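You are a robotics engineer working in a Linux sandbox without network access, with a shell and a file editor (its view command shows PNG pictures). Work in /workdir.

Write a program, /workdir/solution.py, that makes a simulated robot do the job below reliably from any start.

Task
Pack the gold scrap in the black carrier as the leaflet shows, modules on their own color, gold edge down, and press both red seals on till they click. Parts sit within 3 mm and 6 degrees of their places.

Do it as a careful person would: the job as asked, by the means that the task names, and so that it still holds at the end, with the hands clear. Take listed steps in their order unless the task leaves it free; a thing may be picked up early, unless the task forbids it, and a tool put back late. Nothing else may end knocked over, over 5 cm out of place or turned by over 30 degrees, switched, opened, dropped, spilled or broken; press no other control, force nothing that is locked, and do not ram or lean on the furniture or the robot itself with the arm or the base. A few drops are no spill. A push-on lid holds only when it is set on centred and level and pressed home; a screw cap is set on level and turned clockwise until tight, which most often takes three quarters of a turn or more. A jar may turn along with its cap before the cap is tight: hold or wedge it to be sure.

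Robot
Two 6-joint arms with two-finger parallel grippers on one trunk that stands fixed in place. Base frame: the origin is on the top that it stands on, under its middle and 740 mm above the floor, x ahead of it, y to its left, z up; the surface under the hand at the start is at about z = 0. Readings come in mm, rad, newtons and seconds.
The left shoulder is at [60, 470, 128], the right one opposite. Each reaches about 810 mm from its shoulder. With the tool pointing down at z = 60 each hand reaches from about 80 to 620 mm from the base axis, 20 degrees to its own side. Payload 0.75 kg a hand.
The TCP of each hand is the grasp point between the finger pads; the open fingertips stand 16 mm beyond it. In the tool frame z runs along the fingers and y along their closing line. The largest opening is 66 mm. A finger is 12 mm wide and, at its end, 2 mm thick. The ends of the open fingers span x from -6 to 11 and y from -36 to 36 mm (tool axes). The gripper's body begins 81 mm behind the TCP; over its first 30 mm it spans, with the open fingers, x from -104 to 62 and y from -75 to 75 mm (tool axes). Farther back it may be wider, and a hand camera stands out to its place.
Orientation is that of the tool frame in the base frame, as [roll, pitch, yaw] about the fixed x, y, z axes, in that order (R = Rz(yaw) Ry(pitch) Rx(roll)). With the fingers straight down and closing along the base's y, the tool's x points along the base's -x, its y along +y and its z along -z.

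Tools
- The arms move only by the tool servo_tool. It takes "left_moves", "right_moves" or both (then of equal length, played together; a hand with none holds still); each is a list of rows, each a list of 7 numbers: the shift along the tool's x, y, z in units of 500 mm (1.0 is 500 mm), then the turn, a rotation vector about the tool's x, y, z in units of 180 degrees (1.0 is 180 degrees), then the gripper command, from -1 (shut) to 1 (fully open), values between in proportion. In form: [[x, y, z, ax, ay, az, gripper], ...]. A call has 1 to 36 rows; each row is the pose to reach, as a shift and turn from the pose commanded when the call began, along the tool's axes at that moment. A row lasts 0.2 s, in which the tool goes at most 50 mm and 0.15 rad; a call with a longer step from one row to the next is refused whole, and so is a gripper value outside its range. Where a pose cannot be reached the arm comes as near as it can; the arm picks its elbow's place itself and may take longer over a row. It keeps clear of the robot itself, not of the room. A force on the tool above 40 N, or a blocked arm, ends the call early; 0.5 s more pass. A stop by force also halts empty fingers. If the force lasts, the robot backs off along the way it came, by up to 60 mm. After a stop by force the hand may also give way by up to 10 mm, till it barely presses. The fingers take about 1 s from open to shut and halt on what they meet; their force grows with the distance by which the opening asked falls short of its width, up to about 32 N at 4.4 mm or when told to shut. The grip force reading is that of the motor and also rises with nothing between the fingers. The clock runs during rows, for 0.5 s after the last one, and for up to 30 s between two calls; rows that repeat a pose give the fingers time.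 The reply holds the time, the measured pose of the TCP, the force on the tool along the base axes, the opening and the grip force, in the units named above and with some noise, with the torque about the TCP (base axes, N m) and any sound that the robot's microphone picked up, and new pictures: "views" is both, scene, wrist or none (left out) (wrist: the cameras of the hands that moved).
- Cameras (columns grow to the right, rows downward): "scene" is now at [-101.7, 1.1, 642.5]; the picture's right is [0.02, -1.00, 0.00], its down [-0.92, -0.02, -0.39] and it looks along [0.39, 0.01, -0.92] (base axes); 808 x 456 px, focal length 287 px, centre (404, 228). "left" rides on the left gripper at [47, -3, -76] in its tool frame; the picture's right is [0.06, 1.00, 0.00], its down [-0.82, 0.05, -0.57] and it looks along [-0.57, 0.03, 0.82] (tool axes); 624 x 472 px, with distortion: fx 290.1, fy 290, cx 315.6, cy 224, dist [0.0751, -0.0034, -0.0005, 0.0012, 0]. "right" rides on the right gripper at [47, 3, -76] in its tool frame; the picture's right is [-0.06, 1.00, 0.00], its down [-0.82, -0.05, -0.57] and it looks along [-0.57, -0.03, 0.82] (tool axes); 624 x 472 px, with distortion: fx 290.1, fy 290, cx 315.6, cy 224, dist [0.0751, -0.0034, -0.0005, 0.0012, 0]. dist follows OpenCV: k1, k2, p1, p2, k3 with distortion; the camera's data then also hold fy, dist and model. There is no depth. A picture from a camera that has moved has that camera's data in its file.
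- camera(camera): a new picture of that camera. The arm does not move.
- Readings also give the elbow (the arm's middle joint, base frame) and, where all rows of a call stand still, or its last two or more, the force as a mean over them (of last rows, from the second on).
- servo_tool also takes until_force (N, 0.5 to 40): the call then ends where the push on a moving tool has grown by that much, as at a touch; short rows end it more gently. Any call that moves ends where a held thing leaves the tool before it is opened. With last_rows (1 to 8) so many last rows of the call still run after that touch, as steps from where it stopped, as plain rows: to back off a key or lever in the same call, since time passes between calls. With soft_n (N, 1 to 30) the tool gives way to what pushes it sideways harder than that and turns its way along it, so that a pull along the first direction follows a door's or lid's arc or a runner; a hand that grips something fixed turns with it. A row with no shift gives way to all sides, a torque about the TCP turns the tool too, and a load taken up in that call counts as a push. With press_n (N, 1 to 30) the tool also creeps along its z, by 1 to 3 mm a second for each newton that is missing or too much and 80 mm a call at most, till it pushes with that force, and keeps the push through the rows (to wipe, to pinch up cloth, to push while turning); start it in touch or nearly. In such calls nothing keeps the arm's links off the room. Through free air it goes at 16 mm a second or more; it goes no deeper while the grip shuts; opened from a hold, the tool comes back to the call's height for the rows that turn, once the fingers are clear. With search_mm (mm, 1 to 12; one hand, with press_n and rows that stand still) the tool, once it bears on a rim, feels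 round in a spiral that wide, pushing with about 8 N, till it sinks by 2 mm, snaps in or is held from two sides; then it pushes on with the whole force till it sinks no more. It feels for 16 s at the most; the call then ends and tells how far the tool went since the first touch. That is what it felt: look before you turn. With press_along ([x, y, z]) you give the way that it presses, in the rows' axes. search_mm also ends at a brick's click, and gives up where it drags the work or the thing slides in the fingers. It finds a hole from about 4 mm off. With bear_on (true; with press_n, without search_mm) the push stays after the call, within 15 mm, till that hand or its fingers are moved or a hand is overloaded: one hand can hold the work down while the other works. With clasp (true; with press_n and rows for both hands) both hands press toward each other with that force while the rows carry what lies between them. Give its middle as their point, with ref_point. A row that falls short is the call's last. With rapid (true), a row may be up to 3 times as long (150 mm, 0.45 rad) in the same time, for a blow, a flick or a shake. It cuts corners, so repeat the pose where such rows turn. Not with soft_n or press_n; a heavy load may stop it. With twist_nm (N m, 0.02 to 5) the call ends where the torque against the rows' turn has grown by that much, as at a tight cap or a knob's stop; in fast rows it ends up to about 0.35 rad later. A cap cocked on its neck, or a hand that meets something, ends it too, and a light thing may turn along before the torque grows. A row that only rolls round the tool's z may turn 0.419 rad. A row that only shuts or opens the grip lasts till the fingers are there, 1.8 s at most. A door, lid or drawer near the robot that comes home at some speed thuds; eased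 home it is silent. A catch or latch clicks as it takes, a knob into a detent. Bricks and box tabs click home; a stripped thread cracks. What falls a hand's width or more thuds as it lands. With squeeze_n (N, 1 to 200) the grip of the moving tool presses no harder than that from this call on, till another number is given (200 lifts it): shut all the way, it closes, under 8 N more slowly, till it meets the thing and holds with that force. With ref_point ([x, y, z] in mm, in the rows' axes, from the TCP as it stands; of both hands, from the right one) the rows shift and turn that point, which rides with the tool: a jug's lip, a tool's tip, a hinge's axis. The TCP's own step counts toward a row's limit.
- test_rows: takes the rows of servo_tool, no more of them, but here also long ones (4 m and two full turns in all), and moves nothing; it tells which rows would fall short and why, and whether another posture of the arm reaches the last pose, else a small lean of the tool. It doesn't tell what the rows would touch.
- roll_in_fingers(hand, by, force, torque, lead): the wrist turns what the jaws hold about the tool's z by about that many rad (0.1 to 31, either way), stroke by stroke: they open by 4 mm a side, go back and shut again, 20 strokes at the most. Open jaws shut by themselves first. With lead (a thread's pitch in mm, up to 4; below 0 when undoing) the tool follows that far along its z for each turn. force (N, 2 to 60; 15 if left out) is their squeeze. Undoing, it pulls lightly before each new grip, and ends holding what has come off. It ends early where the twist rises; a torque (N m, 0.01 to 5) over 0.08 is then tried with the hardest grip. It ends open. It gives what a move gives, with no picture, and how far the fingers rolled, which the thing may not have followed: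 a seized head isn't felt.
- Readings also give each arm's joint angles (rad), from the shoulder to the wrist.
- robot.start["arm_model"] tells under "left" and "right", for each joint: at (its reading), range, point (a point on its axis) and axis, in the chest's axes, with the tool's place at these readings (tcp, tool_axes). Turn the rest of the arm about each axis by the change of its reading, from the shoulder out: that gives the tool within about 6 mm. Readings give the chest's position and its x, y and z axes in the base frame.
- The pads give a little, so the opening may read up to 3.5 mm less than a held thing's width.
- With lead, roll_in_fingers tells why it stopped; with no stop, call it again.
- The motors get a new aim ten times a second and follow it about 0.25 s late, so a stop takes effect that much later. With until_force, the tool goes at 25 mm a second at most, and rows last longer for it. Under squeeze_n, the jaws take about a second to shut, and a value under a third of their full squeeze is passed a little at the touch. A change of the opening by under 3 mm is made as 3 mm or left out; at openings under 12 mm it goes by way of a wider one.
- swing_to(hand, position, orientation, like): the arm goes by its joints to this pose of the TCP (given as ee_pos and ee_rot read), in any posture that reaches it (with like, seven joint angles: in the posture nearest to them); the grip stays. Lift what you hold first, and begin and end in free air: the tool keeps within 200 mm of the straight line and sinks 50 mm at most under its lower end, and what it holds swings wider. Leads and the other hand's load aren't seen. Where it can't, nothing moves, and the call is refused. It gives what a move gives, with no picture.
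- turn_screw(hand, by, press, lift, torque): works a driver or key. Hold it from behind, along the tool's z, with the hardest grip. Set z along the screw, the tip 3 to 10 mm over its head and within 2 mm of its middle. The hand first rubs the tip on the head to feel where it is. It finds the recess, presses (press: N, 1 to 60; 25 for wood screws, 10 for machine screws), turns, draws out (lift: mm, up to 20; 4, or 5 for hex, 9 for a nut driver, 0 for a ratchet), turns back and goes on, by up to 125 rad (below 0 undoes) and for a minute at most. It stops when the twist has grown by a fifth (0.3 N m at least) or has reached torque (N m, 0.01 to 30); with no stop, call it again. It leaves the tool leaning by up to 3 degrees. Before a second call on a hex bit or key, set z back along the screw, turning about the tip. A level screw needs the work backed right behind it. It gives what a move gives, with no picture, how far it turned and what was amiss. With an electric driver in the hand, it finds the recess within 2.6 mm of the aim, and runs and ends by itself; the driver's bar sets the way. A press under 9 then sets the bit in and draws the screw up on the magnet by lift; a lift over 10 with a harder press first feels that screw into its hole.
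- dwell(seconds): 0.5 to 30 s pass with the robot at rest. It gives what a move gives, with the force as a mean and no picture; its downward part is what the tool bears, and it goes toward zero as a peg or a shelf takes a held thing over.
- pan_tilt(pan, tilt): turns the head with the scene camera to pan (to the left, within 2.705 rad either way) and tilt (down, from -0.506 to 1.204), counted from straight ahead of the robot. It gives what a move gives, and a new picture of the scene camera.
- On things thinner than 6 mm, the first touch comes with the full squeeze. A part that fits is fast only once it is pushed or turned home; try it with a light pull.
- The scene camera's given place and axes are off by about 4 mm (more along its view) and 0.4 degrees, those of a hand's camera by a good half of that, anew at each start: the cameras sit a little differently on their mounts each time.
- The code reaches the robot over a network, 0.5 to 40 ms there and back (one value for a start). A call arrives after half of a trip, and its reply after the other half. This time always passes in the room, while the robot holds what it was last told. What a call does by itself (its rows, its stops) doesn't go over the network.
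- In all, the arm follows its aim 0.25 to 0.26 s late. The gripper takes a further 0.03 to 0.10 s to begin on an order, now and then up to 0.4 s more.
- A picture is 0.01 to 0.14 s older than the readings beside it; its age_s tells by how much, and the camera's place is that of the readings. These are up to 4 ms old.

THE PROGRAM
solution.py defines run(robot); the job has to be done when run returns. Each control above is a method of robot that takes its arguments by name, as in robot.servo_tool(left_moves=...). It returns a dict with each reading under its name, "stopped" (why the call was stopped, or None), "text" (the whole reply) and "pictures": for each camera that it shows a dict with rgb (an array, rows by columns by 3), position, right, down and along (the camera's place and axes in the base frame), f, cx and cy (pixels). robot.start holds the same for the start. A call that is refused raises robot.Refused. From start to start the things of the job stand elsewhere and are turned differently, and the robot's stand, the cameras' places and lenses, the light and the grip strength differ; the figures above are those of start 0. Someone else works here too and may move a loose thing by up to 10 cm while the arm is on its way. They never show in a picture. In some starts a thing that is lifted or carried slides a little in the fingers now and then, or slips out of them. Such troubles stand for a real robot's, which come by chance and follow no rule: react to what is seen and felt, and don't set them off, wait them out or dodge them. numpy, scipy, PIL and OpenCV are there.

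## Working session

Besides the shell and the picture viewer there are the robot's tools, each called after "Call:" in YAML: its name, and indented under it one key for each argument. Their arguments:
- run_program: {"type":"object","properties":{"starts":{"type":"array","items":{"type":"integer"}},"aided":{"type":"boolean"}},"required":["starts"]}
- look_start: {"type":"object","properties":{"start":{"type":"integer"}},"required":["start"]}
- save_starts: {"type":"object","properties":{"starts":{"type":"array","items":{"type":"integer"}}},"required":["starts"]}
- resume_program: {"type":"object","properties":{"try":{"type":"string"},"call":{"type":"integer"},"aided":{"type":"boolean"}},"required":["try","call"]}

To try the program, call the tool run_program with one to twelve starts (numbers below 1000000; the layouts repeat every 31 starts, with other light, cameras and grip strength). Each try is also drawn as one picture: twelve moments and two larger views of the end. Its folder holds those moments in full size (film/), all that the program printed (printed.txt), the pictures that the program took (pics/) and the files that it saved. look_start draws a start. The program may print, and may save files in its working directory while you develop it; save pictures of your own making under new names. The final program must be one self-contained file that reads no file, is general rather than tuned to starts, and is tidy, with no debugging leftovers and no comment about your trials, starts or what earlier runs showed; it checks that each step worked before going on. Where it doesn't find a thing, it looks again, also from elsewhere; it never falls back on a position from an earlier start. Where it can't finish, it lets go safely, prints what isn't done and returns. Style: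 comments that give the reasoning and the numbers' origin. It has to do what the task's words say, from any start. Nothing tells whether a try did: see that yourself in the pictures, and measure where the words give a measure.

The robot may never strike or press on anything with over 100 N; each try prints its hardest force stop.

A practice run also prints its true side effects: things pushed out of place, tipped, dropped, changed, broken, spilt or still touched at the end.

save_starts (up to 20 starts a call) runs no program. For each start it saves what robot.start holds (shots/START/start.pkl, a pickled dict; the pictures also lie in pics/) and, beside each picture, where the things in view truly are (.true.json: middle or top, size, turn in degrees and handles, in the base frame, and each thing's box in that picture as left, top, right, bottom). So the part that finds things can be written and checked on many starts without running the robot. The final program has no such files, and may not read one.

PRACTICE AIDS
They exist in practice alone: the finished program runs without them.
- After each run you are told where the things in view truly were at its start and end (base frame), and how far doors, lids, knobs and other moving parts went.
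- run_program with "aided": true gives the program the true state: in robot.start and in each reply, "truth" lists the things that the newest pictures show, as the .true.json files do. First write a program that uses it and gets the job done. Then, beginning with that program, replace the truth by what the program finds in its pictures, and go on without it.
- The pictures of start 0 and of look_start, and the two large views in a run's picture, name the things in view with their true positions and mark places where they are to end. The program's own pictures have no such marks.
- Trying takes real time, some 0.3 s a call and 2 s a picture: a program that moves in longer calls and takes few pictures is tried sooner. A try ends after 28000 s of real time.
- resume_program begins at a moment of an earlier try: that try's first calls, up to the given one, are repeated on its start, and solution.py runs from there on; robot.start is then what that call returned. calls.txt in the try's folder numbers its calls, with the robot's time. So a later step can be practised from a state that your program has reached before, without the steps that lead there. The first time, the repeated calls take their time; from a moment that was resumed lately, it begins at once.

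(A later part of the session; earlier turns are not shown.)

Call:
run_program:
  starts: [13,4,1,8,21,25,0,7]
  aided: true

```text
start 13: the program ran to its end; ended at 701 s after 462 calls; force stops 0; side effects: none; picture: runs/017_start13/film.png
truly, at the start (base frame, mm): shipping carrier middle [211.0, -60.0, 26.0], turned -89.0 degrees; memory module middle [285.0, -331.0, 23.0], turned -90.0 degrees; memory module middle [285.0, -409.0, 23.0], turned -90.0 degrees; memory module middle [285.0, -357.0, 23.0], turned -90.0 degrees; memory module middle [285.0, -435.0, 23.0], turned -90.0 degrees; memory module middle [285.0, -305.0, 23.0], turned -90.0 degrees; memory module middle [285.0, -383.0, 23.0], turned -90.0 degrees; large ceramic chip middle [430.0, -270.0, 20.0], turned -90.0 degrees; large ceramic chip middle [431.0, -413.0, 20.0], turned -95.0 degrees; small ceramic chip middle [426.0, -347.0, 20.0], turned -94.0 degrees; small ceramic chip middle [430.0, -482.0, 20.0], turned -89.0 degrees; keeper bar middle [394.0, -127.0, 8.0], turned 52.0 degrees; carrier lid middle [312.0, 280.0, 37.0], turned 1.0 degrees; press seal middle [331.0, 3.0, 9.0], turned -110.0 degrees; press seal middle [579.0, -326.0, 9.0], turned -114.0 degrees
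truly, at the end (base frame, mm): shipping carrier middle [211.0, -62.0, 26.0], turned -89.0 degrees; memory module middle [208.0, 38.0, 23.0], turned -89.0 degrees; memory module middle [210.0, -2.0, 23.0], turned 91.0 degrees; memory module middle [209.0, 18.0, 23.0], turned -89.0 degrees; memory module middle [211.0, -62.0, 23.0], turned 91.0 degrees; memory module middle [210.0, -22.0, 23.0], turned 91.0 degrees; memory module middle [210.0, -42.0, 23.0], turned 91.0 degrees; large ceramic chip middle [174.0, -110.0, 18.0], turned 1.0 degrees; large ceramic chip middle [250.0, -110.0, 18.0], turned -179.0 degrees; small ceramic chip middle [176.0, -162.0, 18.0], turned 1.0 degrees; small ceramic chip middle [251.0, -160.0, 18.0], turned 1.0 degrees; keeper bar middle [210.0, -12.0, 46.0], turned 91.0 degrees; carrier lid middle [211.0, -62.0, 45.0], turned -89.0 degrees; press seal middle [208.0, 90.0, 22.0], turned -41.0 degrees; press seal middle [579.0, -326.0, 9.0], turned -114.0 degrees; packing leaflet middle [599.0, -80.0, 133.0], turned -90.0 degrees
the left arm has no free way
the left arm has no free way
the left arm has no free way
the left arm has no free way
the left arm has no free way
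gave up on seal
Traceback (most recent call last):
  File "solution.py", line 1718, in work
    self.cell.park(arm)
    ~~~~~~~~~~~~~~^^^^^
  File "solution.py", line 1772, in g
    r = f(s, *a, **k)
  File "solution.py", line 1040, in park
    self.travel(arm, arm.park_pose(), yielding=True)
    ~~~~~~~~~~~^^^^^^^^^^^^^^^^^^^^^^^^^^^^^^^^^^^^^
  File "solution.py", line 1035, in travel
    raise Trouble(f"the {arm.side} arm has no free way")
<run_path>.Trouble: the left arm has no free way

start 4: the program ran to its end; ended at 1141 s after 705 calls; force stops 0; side effects: none; picture: runs/017_start4/film.png
truly, at the start (base frame, mm): shipping carrier middle [204.0, 29.0, 26.0], turned -89.0 degrees; memory module middle [185.0, -231.0, 23.0], turned -90.0 degrees; memory module middle [185.0, -309.0, 23.0], turned -90.0 degrees; memory module middle [185.0, -257.0, 23.0], turned -90.0 degrees; memory module middle [185.0, -335.0, 23.0], turned -90.0 degrees; memory module middle [185.0, -205.0, 23.0], turned -90.0 degrees; memory module middle [185.0, -283.0, 23.0], turned -90.0 degrees; large ceramic chip middle [330.0, -170.0, 20.0], turned -90.0 degrees; large ceramic chip middle [330.0, -315.0, 20.0], turned -90.0 degrees; small ceramic chip middle [335.0, -245.0, 20.0], turned -107.0 degrees; small ceramic chip middle [331.0, -378.0, 20.0], turned -78.0 degrees; keeper bar middle [357.0, 54.0, 8.0], turned -75.0 degrees; carrier lid middle [381.0, 409.0, 37.0], turned 90.0 degrees; press seal middle [53.0, -140.0, 9.0], turned 151.0 degrees; press seal middle [275.0, -316.0, 9.0], turned 166.0 degrees; packing leaflet middle [502.0, -41.0, 133.0], turned -88.0 degrees
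truly, at the end (base frame, mm): shipping carrier middle [205.0, 33.0, 26.0], turned -89.0 degrees; memory module middle [203.0, 133.0, 23.0], turned -89.0 degrees; memory module middle [203.0, 93.0, 23.0], turned 91.0 degrees; memory module middle [202.0, 113.0, 23.0], turned -89.0 degrees; memory module middle [204.0, 32.0, 23.0], turned 91.0 degrees; memory module middle [203.0, 73.0, 23.0], turned -89.0 degrees; memory module middle [204.0, 53.0, 23.0], turned 91.0 degrees; large ceramic chip middle [168.0, -17.0, 18.0], turned 1.0 degrees; large ceramic chip middle [243.0, -14.0, 18.0], turned -179.0 degrees; small ceramic chip middle [169.0, -67.0, 18.0], turned 1.0 degrees; small ceramic chip middle [244.0, -65.0, 18.0], turned 1.0 degrees; keeper bar middle [203.0, 84.0, 46.0], turned 91.0 degrees; carrier lid middle [204.0, 34.0, 45.0], turned -89.0 degrees; press seal middle [202.0, 185.0, 23.0], turned 113.0 degrees; press seal middle [207.0, -119.0, 22.0], turned 68.0 degrees; dead circuit board middle [550.0, -540.0, 8.0], turned -85.0 degrees
the green module sits askew
the green module sits askew
the lid sits askew
the lid sits askew
no click

start 1: the program ran to its end; ended at 812 s after 401 calls; force stops 0; side effects: gl chip is still touched; picture: runs/017_start1/film.png
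truly, at the start (base frame, mm): shipping carrier middle [165.0, 169.0, 26.0], turned 171.0 degrees; memory module middle [235.0, -81.0, 23.0], turned -90.0 degrees; memory module middle [235.0, -159.0, 23.0], turned -90.0 degrees; memory module middle [235.0, -107.0, 23.0], turned -90.0 degrees; memory module middle [235.0, -185.0, 23.0], turned -90.0 degrees; memory module middle [235.0, -55.0, 23.0], turned -90.0 degrees; memory module middle [235.0, -133.0, 23.0], turned -90.0 degrees; large ceramic chip middle [382.0, -27.0, 20.0], turned -90.0 degrees; large ceramic chip middle [380.0, -165.0, 20.0], turned -90.0 degrees; small ceramic chip middle [378.0, -100.0, 20.0], turned -86.0 degrees; small ceramic chip middle [384.0, -228.0, 20.0], turned -82.0 degrees; keeper bar middle [383.0, 200.0, 8.0], turned -90.0 degrees; carrier lid middle [384.0, 552.0, 37.0], turned -26.0 degrees; press seal middle [275.0, 8.0, 9.0], turned -83.0 degrees; press seal middle [379.0, 84.0, 9.0], turned 77.0 degrees; packing leaflet middle [569.0, 170.0, 133.0], turned -90.0 degrees
truly, at the end (base frame, mm): shipping carrier middle [164.0, 164.0, 26.0], turned 170.0 degrees; memory module middle [262.0, 148.0, 23.0], turned 170.0 degrees; memory module middle [223.0, 154.0, 23.0], turned -10.0 degrees; memory module middle [242.0, 151.0, 23.0], turned -10.0 degrees; memory module middle [164.0, 164.0, 23.0], turned -10.0 degrees; memory module middle [203.0, 157.0, 23.0], turned -10.0 degrees; memory module middle [183.0, 161.0, 23.0], turned -10.0 degrees; large ceramic chip middle [123.0, 209.0, 18.0], turned -10.0 degrees; large ceramic chip middle [109.0, 135.0, 18.0], turned -99.0 degrees; small ceramic chip middle [73.0, 219.0, 18.0], turned -10.0 degrees; small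 ceramic chip middle [239.0, 525.0, 244.0], turned 20.0 degrees; keeper bar middle [383.0, 200.0, 8.0], turned -90.0 degrees; carrier lid middle [384.0, 552.0, 37.0], turned -26.0 degrees; press seal middle [275.0, 8.0, 9.0], turned -83.0 degrees; press seal middle [379.0, 84.0, 9.0], turned 77.0 degrees
the right arm was stopped: stopped in row 6 (right hand): the held thing left the tool; the commanded pose is now the measured one
the green module has slipped out
the left arm has no free way
the left arm has no free way
the left arm has no free way
the left arm has no free way
the left arm has no free way
gave up on small chip

start 8: the program ran to its end; ended at 1333 s after 754 calls; force stops 0; side effects: none; picture: runs/017_start8/film.png
truly, at the start (base frame, mm): shipping carrier middle [197.0, 30.0, 26.0], turned -102.0 degrees; memory module middle [285.0, -231.0, 23.0], turned -90.0 degrees; memory module middle [285.0, -309.0, 23.0], turned -90.0 degrees; memory module middle [285.0, -257.0, 23.0], turned -90.0 degrees; memory module middle [285.0, -335.0, 23.0], turned -90.0 degrees; memory module middle [285.0, -205.0, 23.0], turned -90.0 degrees; memory module middle [285.0, -283.0, 23.0], turned -90.0 degrees; large ceramic chip middle [435.0, -172.0, 20.0], turned -94.0 degrees; large ceramic chip middle [425.0, -312.0, 20.0], turned -92.0 degrees; small ceramic chip middle [430.0, -245.0, 20.0], turned -90.0 degrees; small ceramic chip middle [436.0, -383.0, 20.0], turned -78.0 degrees; keeper bar middle [379.0, 119.0, 8.0], turned -76.0 degrees; carrier lid middle [330.0, 382.0, 37.0], turned -169.0 degrees; press seal middle [451.0, 4.0, 9.0], turned -109.0 degrees; press seal middle [633.0, -241.0, 9.0], turned -82.0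 degrees; packing leaflet middle [619.0, 20.0, 133.0], turned -90.0 degrees
truly, at the end (base frame, mm): shipping carrier middle [252.0, 201.0, 26.0], turned -110.0 degrees; memory module middle [286.0, 296.0, 23.0], turned -110.0 degrees; memory module middle [272.0, 258.0, 23.0], turned -110.0 degrees; memory module middle [279.0, 277.0, 23.0], turned -110.0 degrees; memory module middle [251.0, 201.0, 23.0], turned 70.0 degrees; memory module middle [266.0, 239.0, 23.0], turned -110.0 degrees; memory module middle [258.0, 220.0, 23.0], turned 71.0 degrees; large ceramic chip middle [200.0, 170.0, 18.0], turned -19.0 degrees; large ceramic chip middle [272.0, 146.0, 21.0], turned -20.0 degrees; small ceramic chip middle [183.0, 120.0, 18.0], turned -109.0 degrees; small ceramic chip middle [254.0, 95.0, 18.0], turned 71.0 degrees; keeper bar middle [269.0, 248.0, 46.0], turned 70.0 degrees; carrier lid middle [251.0, 201.0, 45.0], turned 70.0 degrees; press seal middle [303.0, 345.0, 22.0], turned -163.0 degrees; press seal middle [633.0, -241.0, 9.0], turned -82.0 degrees
the green module sits askew
the green module sits askew
the lid sits askew
the seal sits askew
the carrier is not where it was
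the left arm was stopped: stopped in row 8 (left hand): the held thing left the tool; the commanded pose is now the measured one
the seal has slipped out
the carrier is nowhere to be seen
the carrier is nowhere to be seen
gave up on seal

start 21: the program ran to its end; ended at 1057 s after 560 calls; force stops 0; side effects: none; picture: runs/017_start21/film.png
truly, at the start (base frame, mm): shipping carrier middle [173.0, 23.0, 26.0], turned -79.0 degrees; memory module middle [285.0, -231.0, 23.0], turned -90.0 degrees; memory module middle [285.0, -309.0, 23.0], turned -90.0 degrees; memory module middle [285.0, -257.0, 23.0], turned -90.0 degrees; memory module middle [285.0, -335.0, 23.0], turned -90.0 degrees; memory module middle [285.0, -205.0, 23.0], turned -90.0 degrees; memory module middle [285.0, -283.0, 23.0], turned -90.0 degrees; large ceramic chip middle [430.0, -170.0, 20.0], turned -90.0 degrees; large ceramic chip middle [433.0, -319.0, 20.0], turned -95.0 degrees; small ceramic chip middle [430.0, -260.0, 19.0], turned -84.0 degrees; small ceramic chip middle [445.0, -384.0, 19.0], turned -91.0 degrees; keeper bar middle [372.0, 158.0, 8.0], turned -47.0 degrees; carrier lid middle [333.0, 337.0, 37.0], turned 177.0 degrees; press seal middle [452.0, 22.0, 9.0], turned 140.0 degrees; press seal middle [490.0, -103.0, 9.0], turned -155.0 degrees; packing leaflet middle [619.0, 20.0, 133.0], turned -90.0 degrees
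truly, at the end (base frame, mm): shipping carrier middle [173.0, 21.0, 26.0], turned -79.0 degrees; memory module middle [154.0, 119.0, 23.0], turned -79.0 degrees; memory module middle [161.0, 79.0, 23.0], turned -79.0 degrees; memory module middle [157.0, 99.0, 23.0], turned -79.0 degrees; memory module middle [173.0, 21.0, 23.0], turned -79.0 degrees; memory module middle [165.0, 60.0, 23.0], turned -79.0 degrees; memory module middle [169.0, 40.0, 23.0], turned -79.0 degrees; large ceramic chip middle [146.0, -33.0, 18.0], turned -79.0 degrees; large ceramic chip middle [221.0, -19.0, 18.0], turned -169.0 degrees; small ceramic chip middle [156.0, -84.0, 18.0], turned -79.0 degrees; small ceramic chip middle [229.0, -69.0, 18.0], turned 11.0 degrees; keeper bar middle [163.0, 69.0, 46.0], turned -79.0 degrees; carrier lid middle [172.0, 20.0, 45.0], turned 101.0 degrees; press seal middle [143.0, 170.0, 22.0], turned 123.0 degrees; press seal middle [203.0, -128.0, 22.0], turned -76.0 degrees
the lid sits askew

start 25: the program ran to its end; ended at 377 s after 212 calls; force stops 0; side effects: none; picture: runs/017_start25/film.png
truly, at the start (base frame, mm): shipping carrier middle [282.0, -104.0, 26.0], turned 171.0 degrees; memory module middle [285.0, -331.0, 23.0], turned -90.0 degrees; memory module middle [285.0, -409.0, 23.0], turned -90.0 degrees; memory module middle [285.0, -357.0, 23.0], turned -90.0 degrees; memory module middle [285.0, -435.0, 23.0], turned -90.0 degrees; memory module middle [285.0, -305.0, 23.0], turned -90.0 degrees; memory module middle [285.0, -383.0, 23.0], turned -90.0 degrees; large ceramic chip middle [428.0, -278.0, 20.0], turned -83.0 degrees; large ceramic chip middle [431.0, -420.0, 20.0], turned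 -93.0 degrees; small ceramic chip middle [435.0, -363.0, 17.0], turned -86.0 degrees; small ceramic chip middle [420.0, -481.0, 20.0], turned -95.0 degrees; keeper bar middle [225.0, 72.0, 8.0], turned -5.0 degrees; carrier lid middle [226.0, 269.0, 37.0], turned -179.0 degrees; press seal middle [450.0, 92.0, 9.0], turned -78.0 degrees; press seal middle [504.0, -270.0, 9.0], turned -147.0 degrees
truly, at the end (base frame, mm): shipping carrier middle [287.0, -92.0, 26.0], turned 174.0 degrees; memory module middle [386.0, -102.0, 23.0], turned 174.0 degrees; memory module middle [346.0, -98.0, 23.0], turned -6.0 degrees; memory module middle [367.0, -100.0, 23.0], turned -6.0 degrees; memory module middle [284.0, -435.0, 23.0], turned -90.0 degrees; memory module middle [326.0, -97.0, 23.0], turned -5.0 degrees; memory module middle [306.0, -94.0, 23.0], turned -6.0 degrees; large ceramic chip middle [428.0, -278.0, 20.0], turned -83.0 degrees; large ceramic chip middle [431.0, -420.0, 20.0], turned -93.0 degrees; small ceramic chip middle [435.0, -363.0, 17.0], turned -86.0 degrees; small ceramic chip middle [420.0, -481.0, 20.0], turned -95.0 degrees; keeper bar middle [225.0, 72.0, 8.0], turned -5.0 degrees; carrier lid middle [226.0, 269.0, 37.0], turned -179.0 degrees; press seal middle [450.0, 92.0, 9.0], turned -78.0 degrees; press seal middle [504.0, -270.0, 9.0], turned -147.0 degrees
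the right arm was stopped: stopped in row 5 (right hand): the held thing left the tool; the commanded pose is now the measured one
the blue module has slipped out
the right arm has no free way
the right arm has no free way
the right arm has no free way
the right arm has no free way
gave up on blue module

start 0: the program ran to its end; ended at 868 s after 575 calls; force stops 0; side effects: none; picture: runs/017_start0/film.png
truly, at the start (base frame, mm): shipping carrier middle [310.0, -80.0, 26.0], turned -90.0 degrees; memory module middle [285.0, -331.0, 23.0], turned -90.0 degrees; memory module middle [285.0, -409.0, 23.0], turned -90.0 degrees; memory module middle [285.0, -357.0, 23.0], turned -90.0 degrees; memory module middle [285.0, -435.0, 23.0], turned -90.0 degrees; memory module middle [285.0, -305.0, 23.0], turned -90.0 degrees; memory module middle [285.0, -383.0, 23.0], turned -90.0 degrees; large ceramic chip middle [434.0, -272.0, 20.0], turned -92.0 degrees; large ceramic chip middle [430.0, -415.0, 20.0], turned -90.0 degrees; small ceramic chip middle [429.0, -336.0, 20.0], turned -79.0 degrees; small ceramic chip middle [432.0, -473.0, 20.0], turned -91.0 degrees; keeper bar middle [470.0, -26.0, 8.0], turned -88.0 degrees; carrier lid middle [213.0, 278.0, 37.0], turned -171.0 degrees; press seal middle [181.0, 93.0, 9.0], turned -101.0 degrees; press seal middle [198.0, -75.0, 9.0], turned 100.0 degrees; packing leaflet middle [603.0, -30.0, 133.0], turned -92.0 degrees
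truly, at the end (base frame, mm): shipping carrier middle [310.0, -81.0, 26.0], turned -90.0 degrees; memory module middle [309.0, 18.0, 23.0], turned 90.0 degrees; memory module middle [309.0, -22.0, 23.0], turned -90.0 degrees; memory module middle [309.0, -2.0, 23.0], turned 90.0 degrees; memory module middle [310.0, -81.0, 23.0], turned 90.0 degrees; memory module middle [309.0, -41.0, 23.0], turned -90.0 degrees; memory module middle [309.0, -62.0, 23.0], turned -90.0 degrees; large ceramic chip middle [272.0, -129.0, 18.0], turned -180.0 degrees; large ceramic chip middle [347.0, -129.0, 18.0], turned -90.0 degrees; small ceramic chip middle [271.0, -180.0, 18.0], turned -180.0 degrees; small ceramic chip middle [347.0, -180.0, 18.0], turned 180.0 degrees; keeper bar middle [310.0, -32.0, 46.0], turned -90.0 degrees; carrier lid middle [309.0, -81.0, 45.0], turned 90.0 degrees; press seal middle [181.0, 93.0, 9.0], turned -101.0 degrees; press seal middle [198.0, -75.0, 9.0], turned 100.0 degrees
the lid sits askew
the lid sits askew
the lid sits askew
the lid sits askew
the lid sits askew
gave up on lid

start 7: the program ran to its end; ended at 1270 s after 724 calls; force stops 0; side effects: none; picture: runs/017_start7/film.png
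truly, at the start (base frame, mm): shipping carrier middle [232.0, 19.0, 26.0], turned 98.0 degrees; memory module middle [285.0, -231.0, 23.0], turned -90.0 degrees; memory module middle [285.0, -309.0, 23.0], turned -90.0 degrees; memory module middle [285.0, -257.0, 23.0], turned -90.0 degrees; memory module middle [285.0, -335.0, 23.0], turned -90.0 degrees; memory module middle [285.0, -205.0, 23.0], turned -90.0 degrees; memory module middle [285.0, -283.0, 23.0], turned -90.0 degrees; large ceramic chip middle [430.0, -170.0, 20.0], turned -90.0 degrees; large ceramic chip middle [430.0, -314.0, 20.0], turned -87.0 degrees; small ceramic chip middle [432.0, -227.0, 17.0], turned -96.0 degrees; small ceramic chip middle [425.0, -385.0, 20.0], turned -95.0 degrees; keeper bar middle [417.0, 117.0, 8.0], turned 77.0 degrees; carrier lid middle [328.0, 314.0, 37.0], turned -174.0 degrees; press seal middle [372.0, -7.0, 9.0], turned 89.0 degrees; press seal middle [368.0, -91.0, 9.0], turned 87.0 degrees; packing leaflet middle [619.0, 20.0, 133.0], turned -90.0 degrees
truly, at the end (base frame, mm): shipping carrier middle [291.0, -245.0, 46.0], turned 111.0 degrees; memory module middle [327.0, -339.0, 43.0], turned 111.0 degrees; memory module middle [313.0, -301.0, 43.0], turned -69.0 degrees; memory module middle [320.0, -320.0, 43.0], turned -69.0 degrees; memory module middle [291.0, -246.0, 43.0], turned -69.0 degrees; memory module middle [305.0, -283.0, 43.0], turned -69.0 degrees; memory module middle [297.0, -264.0, 43.0], turned -69.0 degrees; large ceramic chip middle [309.0, -187.0, 38.0], turned -159.0 degrees; large ceramic chip middle [238.0, -214.0, 38.0], turned 21.0 degrees; small ceramic chip middle [291.0, -139.0, 38.0], turned -68.0 degrees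; small ceramic chip middle [219.0, -166.0, 38.0], turned 20.0 degrees; keeper bar middle [316.0, -289.0, 66.0], turned -61.0 degrees; carrier lid middle [291.0, -246.0, 65.0], turned 111.0 degrees; press seal middle [372.0, -7.0, 9.0], turned 89.0 degrees; press seal middle [345.0, -387.0, 42.0], turned 23.0 degrees
the green module sits askew
the carrier is not where it was
the seal sits askew
the carrier is not where it was
the right arm was stopped: stopped in row 9 (right hand): the held thing left the tool; the commanded pose is now the measured one
the seal has slipped out
the carrier is nowhere to be seen
the carrier is nowhere to be seen
gave up on seal
```

```bash
cd /workdir && cat dev/lg.sh && for s in 13 1 25; do echo == $s; grep -n -m1 -B14 "no free way" runs/017_start$s/log.txt | cut -c1-230; done
```

```text
#!/bin/sh
# lg.sh run from to : compact log
f=/workdir/runs/$1/log.txt
awk -v a=${2:-0} -v b=${3:-99999} '$1+0>=a && $1+0<=b && $2 ~ /^#/' $f | sed -E 's/^ *([0-9]+)\.[0-9] #[0-9]+ +/\1 /; s/\[ +/[/g; s/ +/ /g; s/\. / /g; s/ \]/]/g; s/ module/M/g; s/ chip/C/g; s/ tilt 0.0//; s/true yaw/ty/; s/-0 /0 /g' | cut -c1-${W:-190}
== 13
715- 695.7 #455 release left
716- 697.4 #457   grip l 32 -> 31.4 F 0.0
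717- 700.3 #459   grip l 66 -> 66.0 F 0.1
718- 701.1 #460 verify left seal1 [-152.     0.    13.2] yaw 157.5 tilt 0.0
719- 701.1 #461   look 183 right
720- 701.1 #461    ok   carrier0 15/15e1.3s0.2 15/15e1.3s0.1 [212.  -62.3  -0.1] yaw -89.3 tilt 0.1  ERR [ 0.9 -0.3 -0.1] true yaw -89.0 tilt 0
721- 701.1 #461    FAIL seal1 0/0e0.0s0.0 0/0e0.0s0.0 [210.2  89.7  12.8] yaw 68.2 tilt 0.1  ERR [ 2.2 -0.3 -0.9] true yaw -41.0 tilt 0
722- 701.1 #462   look 184 left
723- 701.1 #462    ok   carrier0 38/42e1.9s0.4 38/42e1.9s0.3 [212.  -62.3  -0.1] yaw -89.3 tilt 0.1  ERR [ 0.9 -0.2 -0.1] true yaw -89.0 tilt 0
724- 701.1 #462    ok   seal1 30/30e2.8s1.3 [209.9  89.2  15.4] yaw 68.3 tilt 0.2  ERR [ 1.9 -0.8  1.7] true yaw -41.0 tilt 0
725- 701.1 #462   misfit [-0.1 -0.5  2.5] z [2.5 2.5 2.5 2.5] 
726- 701.1 #462 PACK seal0 [152.    0.   13.2] yaw 0.0 tilt 0.0
727- 701.1 #462 take right seal0 G([ 0.  0. 10.] z [ 0.19  0.46 -0.87] x [0.33 0.8  0.5 ])
728- 701.1 #462 park left
729: 701.1 #462 TROUBLE the left arm has no free way
== 1
522- 726.2 #382   grip r 66 -> 65.9 F 0.0
523- 726.2 #383   look 123 right
524- 726.2 #383    ok   small chip1 66/80e3.5s1.4 66/80e3.5s1.4 [218.2   0.   -0.1] yaw 89.9 tilt 0.0  ERR [ 2.2  2.  -0.1] true yaw 0.0 tilt 0
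525- 726.2 #383 take left small chip1 G([0. 0. 3.] z [ 0.    0.34 -0.94] x [0.   0.94 0.34])
526- 726.2 #383 park right
527- 748.8 #390   look 124 left
528- 748.8 #390    ok   small chip1 65/80e2.8s0.6 65/80e2.9s0.3 [218.3  -0.   -0.1] yaw 89.7 tilt 0.0  ERR [ 2.3  2.  -0.1] true yaw 0.0 tilt 0
529- 750.0 #391   grip l 46 -> 46.1 F 0.2
530- 752.5 #392   approach l miss [-0.04  2.31 -5.17 21.   -8.25  9.53] lead [ -5.  -4.   8.  10.  -4. -11.] q2 1.18
531- 755.2 #393   approach l miss [ 0.48  0.74  0.11  1.54 -4.13 -4.23] lead [ -2. -11.   4.  -5.  -3.   8.] q2 1.18
532- 757.1 #395   grip l 0 -> 34.2 F 20.8
533- 758.8 #397   look 125 left
534- 758.8 #397    ok   small chip1 35/66e1.1s1.0 36/66e1.2s0.8 [217.    1.8  52.7] yaw 89.1 tilt 0.4 nudge [ 0.26  0.22  0.98 -0.04 -0.2   0.07] ERR [ 3.   1.8 -1.3] true yaw -1.0 tilt 0
535- 758.8 #397 insert left [99.  38.  13.4] yaw 90.0 tilt 0.0
536: 758.8 #397 TROUBLE the left arm has no free way
== 25
289- 364.1 #204   grip r 16 -> 16.3 F 0.0
290- 366.7 #205   approach r miss [  5.73   3.1    5.79   2.54 -17.91   0.21] lead [  3.  -8. -15.  -0.  -1.   3.] q2 2.52
291- 369.5 #206   approach r miss [-0.   -1.59  0.3   1.79 -3.73 -2.34] lead [-7. -3.  4.  1. -8. -8.] q2 2.56
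292- 371.4 #208   grip r 0 -> 2.9 F 28.0
293- 373.0 #209    !! servo_tool stopped in row 5 (right hand): the held thing left the tool; the commanded pose is now the measured one []
294- 373.0 #209 TROUBLE the right arm was stopped: stopped in row 5 (right hand): the held thing left the tool; the commanded pose is now the measured one
295- 373.0 #209 regroup
296- 373.0 #209 TROUBLE the blue module has slipped out
297- 373.0 #209 PACK blue module0 [0. 0. 8.] yaw 90.0 tilt 0.0
298- 373.0 #209 find blue module0 [ 283.44 -430.35   52.32]
299- 373.0 #209 park right
300- 377.2 #212   look 74 scene
301- 377.2 #212    ok   blue module0 22/62e-1.0s0.9 22/62e-1.0s0.3 25/62e-1.1s0.6 43/62e0.5s4.5 [-67.6 -27.    0. ] yaw 10.3 tilt 0.0  ERR [-373.6   67.    -8. ] true yaw -6.0 tilt 0
302- 377.2 #212 take right blue module0 G([-44.   0.  21.] z [ 0.5   0.   -0.87] x [-0.87  0.   -0.5 ])
303: 377.2 #212 TROUBLE the right arm has no free way
```

```bash
cd /workdir && cat dev/lib.py dev/ed.py dev/ov.py dev/z1.py dev/m3.py
```

```text
"""loads the src parts as one module S, plus truth and drawing helpers"""
import glob,types,json,pickle,sys,time,numpy as np,cv2
sys.path.insert(0,'/workdir/dev')
from vw import *
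np.set_printoptions(suppress=True,precision=2,linewidth=200)
S=types.ModuleType('S'); sys.modules['S']=S
for f in sorted(glob.glob('/workdir/src/s[0-9]*.py')): exec(compile(open(f).read(),f,'exec'),S.__dict__)
NAMES={'shipping carrier':'carrier','memory module':'module','large ceramic chip':'large chip','small ceramic chip':'small chip','keeper bar':'bar','carrier lid':'lid','press seal':'seal','packing leaflet':'leaflet'}
def shot(s):
    return pickle.load(open(f'/workdir/shots/{s}/start.pkl','rb')),json.load(open(f'/workdir/shots/{s}/pics/000_scene.true.json'))['things']
def campose(p):
    return S.pose(S.Rotation.from_matrix(np.array([p['right'],p['down'],p['along']]).T).as_matrix(),p['position'])
def yaw(T): return np.degrees(np.arctan2(T[1,0],T[0,0]))
def overlay(view,things,k=1,g=0.7,col=(0,255,255)):
    im=cv2.resize(gam(np.ascontiguousarray(view.rgb[:,:,::-1]),g),None,fx=k,fy=k,interpolation=cv2.INTER_CUBIC)
    for t in things:
        X=S.inv(view.world())@t.world()
        rows,uv,n=view.outline(t.shape,X,[(S.inv(view.world())@o.world(),o.shape.boxes) for o in things+view.hands if o is not t],masked=t.kind!='fingers')
        for u in uv: cv2.circle(im,tuple(int(round(c)) for c in (u+.5)*k-.5),0 if k<2 else 1,col,-1)
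    return im
class _U(pickle.Unpickler):
    def persistent_load(s,p):
        if p=='robot': return None
        k,n=p.split(' ',1)
        return getattr(S,n) if k=='class' else S.SHAPES.get(n)
def restore(run,n):
    """cell, view (as Cell.look/overview would give it), record"""
    d=_U(open(f'/workdir/runs/{run}'+f'/st{n:03d}.pkl','rb')).load(); c=d['cell']; [setattr(x,'shape',S.gripper_shape(x.width)) for x in c.arms]; p=d['pic']; p['rgb']=cv2.imdecode(p['rgb'],1)
    if d['side']=='scene':
        C=S.camera_pose(p); v=S.View(p,lambda x=None:C@S.nudged(S.EYE,(c.kalman.x if x is None else x)[c.head_error]),c.head_error)
    else:
        a=d['arm']=c.arms[d['side']=='right']
        v=S.View(p,lambda x=None:a.world(x)@a.camera_mount(x),np.r_[a.unknowns(),a.mount_error],[c.other(a)]); v.mask_fingers(a.camera_mount(),max(a.width,0))
    return c,v,d
def fmt(T): return f"{T[:3,3].round(1)} yaw {yaw(T):.1f} tilt {np.degrees(np.arccos(np.clip(T[2,2],-1,1))):.1f}"
def sub(f,a,b):
    f='/workdir/src/'+f; s=open(f).read(); assert s.count(a)==1,(f,a,s.count(a)); open(f,'w').write(s.replace(a,b))
def between(f,a,b,new):
    f='/workdir/src/'+f; s=open(f).read(); i=s.index(a); j=s.index(b,i) if b else len(s); open(f,'w').write(s[:i]+new+s[j:])
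"""ov.py run n n n ... [c=cols] [k=scale] : overlays side by side (wrist pictures turned upright)"""
import sys,glob; from vw import *
a=[x for x in sys.argv[2:] if '=' not in x]; o=dict(x.split('=') for x in sys.argv[2:] if '=' in x)
ims=[]
for n in a:
    run,n=n.split(':') if ':' in n else (sys.argv[1],n)
    im=cv2.imread(f'/workdir/runs/{run}'+f'/ov{int(n):03d}.jpg')
    if 'crop' in o: u0,v0,u1,v1=map(int,o['crop'].split(',')); im=im[v0:v1,u0:u1]
    k=float(o.get('k',1)); im=cv2.resize(im,None,fx=k,fy=k,interpolation=cv2.INTER_AREA if k<1 else cv2.INTER_CUBIC)
    cv2.putText(im,n,(4,16),0,.55,(255,255,255),2); ims.append(im)
cv2.imwrite('/workdir/v/a.png',grid(ims,int(o.get('c',min(3,len(ims))))))
"""z1.py run kind n n n: zoom on the last held/packed thing of the kind, raw and overlay"""
from lib import *
a=[x for x in sys.argv[2:] if '=' not in x]; o=dict(x.split('=') for x in sys.argv[2:] if '=' in x)
ims=[]
for n in a:
    c,v,d=restore(sys.argv[1],int(n))
    t=[x.held for x in c.arms if x.held]
    if 'pt' in o: P=S.apply(c.carrier.world(),np.array(eval(o['pt']),float))
    else: P=S.apply(t[0].world(),t[0].shape.boxes[0,:3]) if t else S.apply(c.carrier.world(),[-60,0,20])
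    u=v.project(S.apply(S.inv(v.world()),P)); w,h=int(o.get('w',120)),int(o.get('h',45)); k=float(o.get('k',2.5))
    im=np.ascontiguousarray(v.rgb[:,:,::-1]).astype('uint8') if 'ov' not in o else cv2.imread(f'/workdir/runs/{sys.argv[1]}'+f'/ov{int(n):03d}.jpg')
    im=cv2.getRectSubPix(im,(2*w,2*h),(round(u[0])+.5,round(u[1])+.5))
    if 'ov' not in o: im=np.clip(255*(im/np.percentile(im,97))**0.7,0,255).astype('uint8')
    im=cv2.resize(im,None,fx=k,fy=k,interpolation=cv2.INTER_CUBIC)[::-1,::-1].copy()
    cv2.putText(im,n,(4,16),0,.55,(255,255,255),2); ims.append(im)
cv2.imwrite('/workdir/v/a.png',grid(ims,int(o.get('c',2))))
import re,sys,glob
# first misfit after each descent, per kind
for f in sorted(sum((glob.glob(f'/workdir/runs/{p}*/log.txt') for p in sys.argv[2:]),[])):
    kind=None; out=[]; fresh=False; na=0
    for l in open(f):
        m=re.search(r'PACK (\D+)\d',l)
        if m: kind=m.group(1)
        if ' insert ' in l: na=0
        if 'approach' in l: fresh=True; na+=1
        if 'misfit' in l and kind and re.search(sys.argv[1],kind):
            v=[float(x) for x in re.findall(r'-?\d+\.?\d*',l.split('misfit')[1])[:7]]
            held=' w ' in l
            if fresh and held: out.append(f"\n   {kind[:7]} a{na} ({v[0]},{v[1]}|{max(v[3:])})")
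            elif held: out.append(f" {max(v[3:])}")
            else: out.append(f" => ({v[0]},{v[1]}|{max(v[3:])})")
            fresh=False; na=0
    if out: print(f.split('/')[-2],''.join(out))
```

```bash
cd /workdir/dev && W=200 ./lg.sh 017_start0 760 870 | cut -c1-200 | head -90
```

```text
760 approach r miss [-2.14 0.15 -1.05 -4.45 6.9 -6.29] lead [-3 -7 0 0 -1 -1.] q2 1.39
760 look 174 left
760 ok carrier0 39/48e1.8s0.1 40/48e1.8s0.1 [314.3 -79.2 0] yaw -89.6 tilt 0.1 ERR [5.3 1.8 0] ty -90.0 tilt 0
760 FAIL lid0 23/65e0.8s2.9 22/66e0.7s1.8 [311.6 -79.4 34.5] yaw -89.9 tilt 0.4 nudge [-0.77 0.04 0.71 -0.1 0.33 0.11] ERR [4.8 0.8 0.5] ty 90.0 tilt 2
760 look 175 right
760 FAIL carrier0 0/0e0.0s0.0 0/0e0.0s0.0 [314.3 -79.2 0] yaw -89.6 tilt 0.1 ERR [5.3 1.8 0] ty -90.0 tilt 0
760 ok lid0 34/34e2.8s0.2 [313.1 -80.3 34.4] yaw -89.9 tilt 0.6 nudge [-0.86 0.04 0.71 -0.1 0.24 0.11] ERR [6.3 0 0.4] ty 90.0 tilt 2
763 approach r miss [1.98 -1.1 -0.42 -2.8 -0.51 0.68] lead [-5 -10 0 -3 -7 -9.] q2 1.41
766 approach r miss [-0.03 0.71 0.02 4.14 -0.12 2.66] lead [-3 -11 1 -2 -8 -6.] q2 1.41
766 look 176 left
766 ok carrier0 38/46e1.8s0.1 38/46e1.8s0.0 [314.3 -79.2 0] yaw -89.6 tilt 0.1 ERR [5.3 1.8 0] ty -90.0 tilt 0
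766 FAIL lid0 23/65e0.9s2.3 34/83e0.9s3.5 [314.2 -78.2 28.6] yaw -89.4 tilt 0.2 nudge [-0.87 0.04 0.71 -0.1 0.24 0.11] ERR [5.2 0.7 0.6] ty 91.0 tilt 1
766 look 177 right
766 FAIL carrier0 0/0e0.0s0.0 0/0e0.0s0.0 [314.3 -79.2 0] yaw -89.6 tilt 0.1 ERR [5.3 1.8 0] ty -90.0 tilt 0
766 ok lid0 34/34e2.8s0.2 [315.4 -78.7 28.5] yaw -89.4 tilt 0.1 nudge [-0.9 0.03 0.74 -0.1 0.21 0.1] ERR [6.3 0.3 0.5] ty 91.0 tilt 1
769 look 178 left
769 ok carrier0 43/43e2.1s0.1 [314.4 -79.1 0] yaw -89.5 tilt 0.1 ERR [5.3 1.9 0] ty -90.0 tilt 0
769 ok lid0 42/72e1.7s2.7 42/76e2.0s3.2 [315.4 -79.8 8.8] yaw -89.9 tilt 0.4 nudge [-0.77 0.12 0.7 -0.18 0.43 0.14] ERR [5.1 1 0.8] ty 90.0 tilt 0
769 look 179 right
769 FAIL carrier0 0/0e0.0s0.0 0/0e0.0s0.0 [314.5 -79.1 0] yaw -89.3 tilt 0.1 ERR [5.4 1.9 0] ty -90.0 tilt 0
769 ok lid0 34/34e2.8s0.5 [316.8 -80.5 8.9] yaw -89.9 tilt 0.3 nudge [-0.82 0.11 0.66 -0.17 0.3 0.17] ERR [6.6 0.5 0.9] ty 90.0 tilt 0
769 misfit [2.3 -1.4 0.9] z [0.4 0.9 1.4 0.8] F [-0.8, -0.6, 4.3] w 17.4 aim-q [-1.7 1.3 -1.8]
769 release right
771 grip r 34 -> 34.4 F 0.1
774 grip r 66 -> 66.1 F 0.0
774 verify right lid0 [0 0 8.] yaw 0.0
774 look 180 left
774 ok carrier0 43/43e2.1s0.1 [314.5 -79.1 0] yaw -89.4 tilt 0.1 ERR [5.5 1.9 0] ty -90.0 tilt 0
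774 ok lid0 69/104e1.8s3.3 56/81e2.3s3.0 [315.3 -74.4 10.1] yaw -89.9 tilt 1.8 ERR [4.5 7.4 2.1] ty 90.0 tilt 0
774 look 181 right
774 FAIL carrier0 0/0e0.0s0.0 0/0e0.0s0.0 [314.6 -78.9 0] yaw -89.3 tilt 0.1 ERR [5.6 2.1 0] ty -90.0 tilt 0
774 ok lid0 40/58e0.4s1.7 58/58e2.7s1.3 [315.6 -77.6 9.5] yaw -89.8 tilt 1.8 ERR [5.5 2.3 1.4] ty 90.0 tilt 0
774 misfit [0.9 1.4 1.4] z [-2.7 -2.6 5.5 5.5] 
774 TROUBLE the lid sits askew
774 regroup
774 PACK lid0 [0 0 8.] yaw 0.0
774 take right lid0 G([0 0 59.] z [0 0 -1.] x [-1 0 -0.])
776 look 182 right
776 ok lid0 58/58e2.7s0.4 [315.5 -78.1 9.2] yaw -89.8 tilt 1.3 ERR [5.5 2 1.2] ty 90.0 tilt 0
777 grip r 34 -> 33.9 F 0.2
780 approach r miss [-0.59 0.69 1.61 2.76 -1.48 1.87] lead [-3 -11 1 -4 -6 -4.] q2 1.45
782 approach r miss [0.46 0.5 -0.19 1.56 -0.38 -0.41] lead [-4 -8 2 -4 -7 -4.] q2 1.46
784 grip r 0 -> 17.4 F 32.2
786 look 183 right
786 ok lid0 33/36e2.3s1.0 33/36e2.4s1.1 [314.6 -82.4 60.2] yaw -89.6 tilt 0.7 nudge [-0.84 -0.06 0.45 -0.09 -0.64 0.12] ERR [4.9 1 0.2] ty 90.0 tilt 1
786 insert right [0 0 8.] yaw 0.0
789 look 184 left
789 ok carrier0 54/71e2.2s1.1 49/72e2.2s0.4 [314.6 -79.2 0] yaw -89.4 tilt 0.1 ERR [5.5 1.8 0] ty -90.0 tilt 0
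789 ok lid0 34/67e1.3s1.8 36/67e1.6s1.8 [313.6 -87.4 61.2] yaw -89.7 tilt 1.4 nudge [-0.84 0.01 0.46 -0.16 -0.51 0.19] ERR [4.9 0.4 0.2] ty 90.0 tilt 2
789 look 185 right
789 FAIL carrier0 0/0e0.0s0.0 0/0e0.0s0.0 [314.3 -78.9 0] yaw -89.3 tilt 0.1 ERR [5.3 2.1 0] ty -90.0 tilt 0
789 ok lid0 36/36e2.8s0.3 [315.2 -88.1 61.5] yaw -89.7 tilt 1.6 nudge [-0.85 0.01 0.5 -0.17 -0.64 0.2] ERR [6.5 -0.1 0.5] ty 90.0 tilt 2
792 approach r miss [0.69 1 -1.42 -4.84 3.7 0.89] lead [-4 -9 3 -4 -6 -4.] q2 1.40
792 look 186 left
792 ok carrier0 39/46e1.9s0.2 39/46e1.9s0.1 [314.3 -78.9 0] yaw -89.3 tilt 0.1 ERR [5.3 2.1 0] ty -90.0 tilt 0
792 FAIL lid0 21/66e0.7s1.9 31/84e0.3s2.0 [314.7 -78.2 34.1] yaw -89.3 tilt 0.3 nudge [-0.86 0.01 0.5 -0.17 -0.65 0.2] ERR [4.7 1 0.1] ty 91.0 tilt 0
792 look 187 right
792 FAIL carrier0 0/0e0.0s0.0 0/0e0.0s0.0 [314.3 -78.9 0] yaw -89.3 tilt 0.1 ERR [5.3 2.1 0] ty -90.0 tilt 0
792 ok lid0 36/36e2.8s0.1 [316.1 -79.2 34.2] yaw -89.3 tilt 0.6 nudge [-0.91 0.01 0.49 -0.17 -0.7 0.19] ERR [6.2 0.2 0.2] ty 91.0 tilt 0
795 approach r miss [-0.9 -1.67 -0.55 -0.59 -2.02 0.83] lead [-4 -18 13 -5 -13 -3.] q2 1.44
798 approach r miss [1.91 -1.96 -0.53 -0.59 -2.16 0.97] lead [-4 -15 6 -3 -9 -3.] q2 1.43
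801 approach r miss [-1.25 -0.12 0.07 -0.62 -1.51 -7.87] lead [-1 -14 3 -2 -7 0.] q2 1.43
804 approach r miss [-0.44 0.5 0.5 3.25 0.26 3.22] lead [-2 -12 1 -1 -6 -4.] q2 1.43
804 look 188 left
804 ok carrier0 38/46e1.8s0.3 38/46e1.8s0.1 [314.3 -78.9 0] yaw -89.3 tilt 0.1 ERR [5.3 2.1 0] ty -90.0 tilt 0
804 ok lid0 28/67e1.9s1.6 35/85e0.8s3.2 [313.5 -78.6 28.5] yaw -88.9 nudge [-1.05 0.01 0.57 -0.16 -0.82 0.17] ERR [4.5 0.4 -0.5] ty 91.0 tilt 0
804 look 189 right
804 FAIL carrier0 0/0e0.0s0.0 0/0e0.0s0.0 [314.2 -78.8 0] yaw -89.4 tilt 0.1 ERR [5.1 2.2 0] ty -90.0 tilt 0
804 ok lid0 36/36e2.8s0.1 [314.9 -79.2 28.5] yaw -89.0 tilt 0.2 nudge [-1.08 0.01 0.55 -0.17 -0.85 0.17] ERR [5.9 -0.1 -0.5] ty 91.0 tilt 0
807 approach r miss [-0.55 -0.94 0.1 0.33 -0.67 -3.97] lead [-3 -12 1 -2 -5 -3.] q2 1.43
807 look 190 left
807 ok carrier0 39/46e1.9s0.2 38/46e1.8s0.1 [314.2 -78.8 0] yaw -89.4 tilt 0.1 ERR [5.1 2.2 0] ty -90.0 tilt 0
807 FAIL lid0 20/67e1.3s1.6 36/86e0.5s4.4 [313.7 -79.7 28.6] yaw -89.6 tilt 0.1 nudge [-1.08 0.01 0.55 -0.17 -0.85 0.17] ERR [4.6 0.3 -0.4] ty 90.0 tilt 0
807 look 191 right
807 FAIL carrier0 0/0e0.0s0.0 0/0e0.0s0.0 [314.2 -78.8 0] yaw -89.4 tilt 0.1 ERR [5.1 2.2 0] ty -90.0 tilt 0
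807 ok lid0 36/36e2.8s0.1 [314.8 -80 28.6] yaw -89.6 tilt 0.2 nudge [-1.1 0.01 0.55 -0.17 -0.87 0.17] ERR [5.7 0.2 -0.4] ty 90.0 tilt 0
810 look 192 left
810 ok carrier0 39/43e2.0s0.1 39/43e2.0s0.1 [314.1 -78.8 0] yaw -89.4 tilt 0.1 ERR [5.1 2.3 0] ty -90.0 tilt 0
810 ok lid0 35/73e1.4s2.0 42/79e1.9s3.3 [314.8 -79.4 8.3] yaw -89.8 tilt 0.3 nudge [-0.94 0.04 0.53 -0.2 -0.66 0.19] ERR [4.6 0.5 0.3] ty 90.0 tilt 0
810 look 193 right
810 FAIL carrier0 0/0e0.0s0.0 0/0e0.0s0.0 [314.2 -78.9 0] yaw -89.3 tilt 0.1 ERR [5.1 2.1 0] ty -90.0 tilt 0
810 ok lid0 36/36e2.8s0.3 [316.3 -80.2 8.3] yaw -89.7 tilt 0.3 nudge [-0.99 0.04 0.49 -0.19 -0.76 0.19] ERR [6.1 -0.2 0.3] ty 90.0 tilt 0
810 misfit [2.1 -1.3 0.3] z [0.3 0.7 0.3 -0.1] F [-2.2, -1.6, 5.2] w 17.4 aim-q [-1.7 1.7 -1.3]
810 release right
812 grip r 34 -> 34.4 F 0.0
815 grip r 66 -> 66.1 F 0.0
815 verify right lid0 [0 0 8.] yaw 0.0
815 look 194 left
815 ok carrier0 39/43e2.0s0.2 39/43e2.0s0.1 [314.2 -78.9 0] yaw -89.3 tilt 0.1 ERR [5.2 2.1 0] ty -90.0 tilt 0
815 ok lid0 73/100e2.9s3.1 61/96e2.4s2.0 [315.2 -74.6 10] yaw -89.7 tilt 1.5 ERR [4.2 5.3 2] ty 90.0 tilt 0
```

```bash
cd /workdir/dev && python3 m3.py 'chip|bar|lid|seal' 017
```

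```text
017_start0 
   large c a4 (0.5,-2.5|4.5)
   large c a2 (2.0,0.4|4.4)
   large c a2 (1.5,0.3|4.2)
   large c a2 (0.3,-0.7|-0.5) => (0.4,-0.4|-0.3)
   large c a3 (-1.1,-0.2|4.5)
   large c a2 (0.9,-0.6|4.1)
   large c a2 (0.0,-0.2|3.9)
   large c a2 (2.9,0.8|5.4)
   large c a2 (-0.4,0.0|-0.1) => (-0.4,-0.0|0.2)
   small c a2 (2.0,0.4|5.0)
   small c a2 (-0.4,2.0|5.2)
   small c a2 (-0.6,-0.6|0.4) => (-0.5,-0.3|0.2)
   small c a3 (3.5,1.0|5.6)
   small c a2 (-0.3,-1.4|5.6)
   small c a2 (-1.1,1.0|5.3)
   small c a2 (3.4,-0.0|5.7)
   small c a2 (-0.7,-0.4|0.8) => (-0.5,-0.3|0.7)
   bar a2 (0.0,0.3|0.8) => (0.3,0.6|0.4)
   lid a4 (3.0,-3.3|7.9) => (0.4,-2.9|3.5)
   lid a7 (2.2,-0.6|2.0) => (1.4,3.6|3.6)
   lid a3 (2.3,-1.4|1.4) => (0.9,1.4|5.5)
   lid a6 (2.1,-1.3|0.7) => (1.1,3.1|3.6)
   lid a6 (2.0,-1.9|1.3) => (1.6,4.8|13.6)
017_start1 
   large c a2 (0.5,-0.8|-0.5) => (0.4,-0.7|-0.9)
   large c a2 (-0.3,-0.3|-0.2) => (-0.3,-0.4|-0.9)
   small c a2 (0.7,-1.3|3.5)
   small c a2 (0.4,0.6|-0.4) => (0.4,0.5|-0.6)
017_start13 
   large c a2 (-0.7,-0.9|4.8)
   large c a2 (0.6,1.0|-0.0) => (0.7,1.1|-0.4)
   large c a3 (1.9,0.7|5.3)
   large c a2 (1.0,-0.8|0.2) => (0.7,-1.1|0.1)
   small c a3 (-0.4,-0.8|4.8)
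   small c a2 (0.4,-0.7|0.3) => (0.5,-0.4|-0.3)
   small c a2 (-0.3,-1.8|4.7)
   small c a2 (-0.2,-0.5|0.8) => (-0.1,-0.2|-0.0)
   bar a2 (0.4,-0.7|0.9) => (0.7,-0.1|0.6)
   lid a2 (-0.2,-0.6|1.6) => (-0.3,0.5|2.4)
   seal a2 (-0.4,-0.7|3.5) => (-0.1,-0.5|2.5)
017_start21 
   large c a3 (0.7,0.3|-0.3) => (0.9,0.2|-1.1)
   large c a7 (1.1,-0.4|0.1) => (0.9,-0.6|-0.4)
   small c a4 (1.7,0.5|5.4)
   small c a2 (0.5,-0.3|0.5) => (0.5,-0.1|0.7)
   small c a6 (0.6,-1.5|4.0)
   small c a2 (-0.3,-0.5|0.3) => (-0.3,-0.7|0.3)
   bar a2 (-0.5,-0.2|0.9) => (-0.2,-0.6|0.5)
   lid a5 (-0.5,0.5|0.9) => (-0.8,1.1|13.5)
   lid a2 (-0.8,0.6|0.6) => (-0.2,0.4|-0.0)
   seal a6 (-0.3,-0.5|5.5) => (-0.2,-0.5|1.5)
   seal a4 (-0.0,-0.1|5.3) => (0.3,-0.8|2.3)
017_start4 
   large c a7 (2.1,0.9|4.8)
   large c a2 (1.4,0.3|4.8)
   large c a2 (0.3,-0.6|0.2) => (0.2,-0.5|0.5)
   large c a6 (0.4,3.3|4.3)
   large c a2 (0.2,-0.1|0.3) => (0.0,-0.1|-0.3)
   small c a2 (1.9,0.6|5.1)
   small c a2 (1.7,0.4|4.9)
   small c a2 (0.1,-0.0|0.2) => (0.2,-0.0|0.5)
   small c a8 (2.1,0.3|5.3)
   small c a2 (1.5,0.4|5.5)
   small c a2 (0.1,-0.1|0.5) => (0.0,0.4|0.3)
   bar a2 (-0.4,-0.1|1.2) => (-0.3,0.2|0.8)
   lid a2 (-1.2,-0.5|0.7) => (0.4,0.6|4.2)
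   lid a4 (-2.2,-3.8|2.5) => (0.1,-0.4|4.1)
   lid a3 (-1.6,-2.7|3.5) => (0.4,-0.2|3.3)
   seal a2 (0.2,0.0|4.4) => (0.7,-0.4|2.1)
   seal a2 (0.2,-0.6|5.5) => (-0.1,-0.5|1.8)
017_start7 
   large c a3 (-1.6,0.2|5.3)
   large c a2 (-0.7,1.3|5.3)
   large c a2 (-1.0,-0.8|5.2)
   large c a2 (0.6,-0.7|0.3) => (0.7,-0.7|0.7)
   large c a8 (1.4,2.3|5.2)
   large c a2 (-1.2,0.9|5.0)
   large c a2 (0.2,0.7|-0.1) => (0.4,0.6|0.4)
   small c a2 (-0.5,2.1|5.3)
   small c a2 (-1.2,1.5|5.7)
   small c a2 (-0.6,2.0|5.4)
   small c a2 (1.0,-1.0|4.1)
   small c a2 (-0.6,0.3|6.6)
   small c a2 (-0.4,-0.7|0.5) => (-0.5,-0.7|-0.0)
   small c a2 (0.5,3.5|5.9)
   small c a2 (0.2,3.7|5.8)
   small c a2 (2.7,1.0|6.0)
   small c a2 (-0.5,-0.3|2.9) => (-0.6,-0.5|1.0)
   bar a5 (0.1,-0.6|0.8) => (-0.3,-0.2|0.5)
   lid a2 (-0.3,-0.9|0.5) => (-0.4,-1.3|1.6)
   seal a5 (-1.1,-0.0|3.2) => (-0.6,0.3|3.8)
017_start8 
   large c a3 (1.5,-0.1|4.3)
   large c a2 (2.0,-0.4|4.3)
   large c a2 (-0.4,-0.7|4.7)
   large c a2 (1.3,0.0|4.4)
   large c a2 (-1.3,0.3|4.6)
   large c a2 (-0.5,-0.2|-0.1) => (-0.6,-0.3|-0.5)
   large c a2 (2.1,0.8|4.6)
   large c a2 (1.0,1.1|4.4)
   large c a2 (-0.3,0.1|0.3) => (-0.2,-0.1|-0.3)
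   small c a2 (0.6,-0.4|4.0)
   small c a2 (0.3,1.5|3.2) => (0.5,-0.0|-0.9)
   small c a3 (1.0,-0.0|4.8)
   small c a2 (1.2,0.8|3.7)
   small c a2 (0.1,-0.1|0.5) => (-0.1,-0.7|0.1)
   bar a3 (-0.5,-0.9|0.9) => (-0.4,-0.4|0.3)
   lid a4 (1.0,-0.7|0.9) => (-0.2,0.4|8.4)
   lid a5 (0.9,-1.7|2.4) => (0.9,-0.6|3.2)
   seal a2 (0.0,-0.7|4.8) => (-0.0,-0.2|3.5)
```

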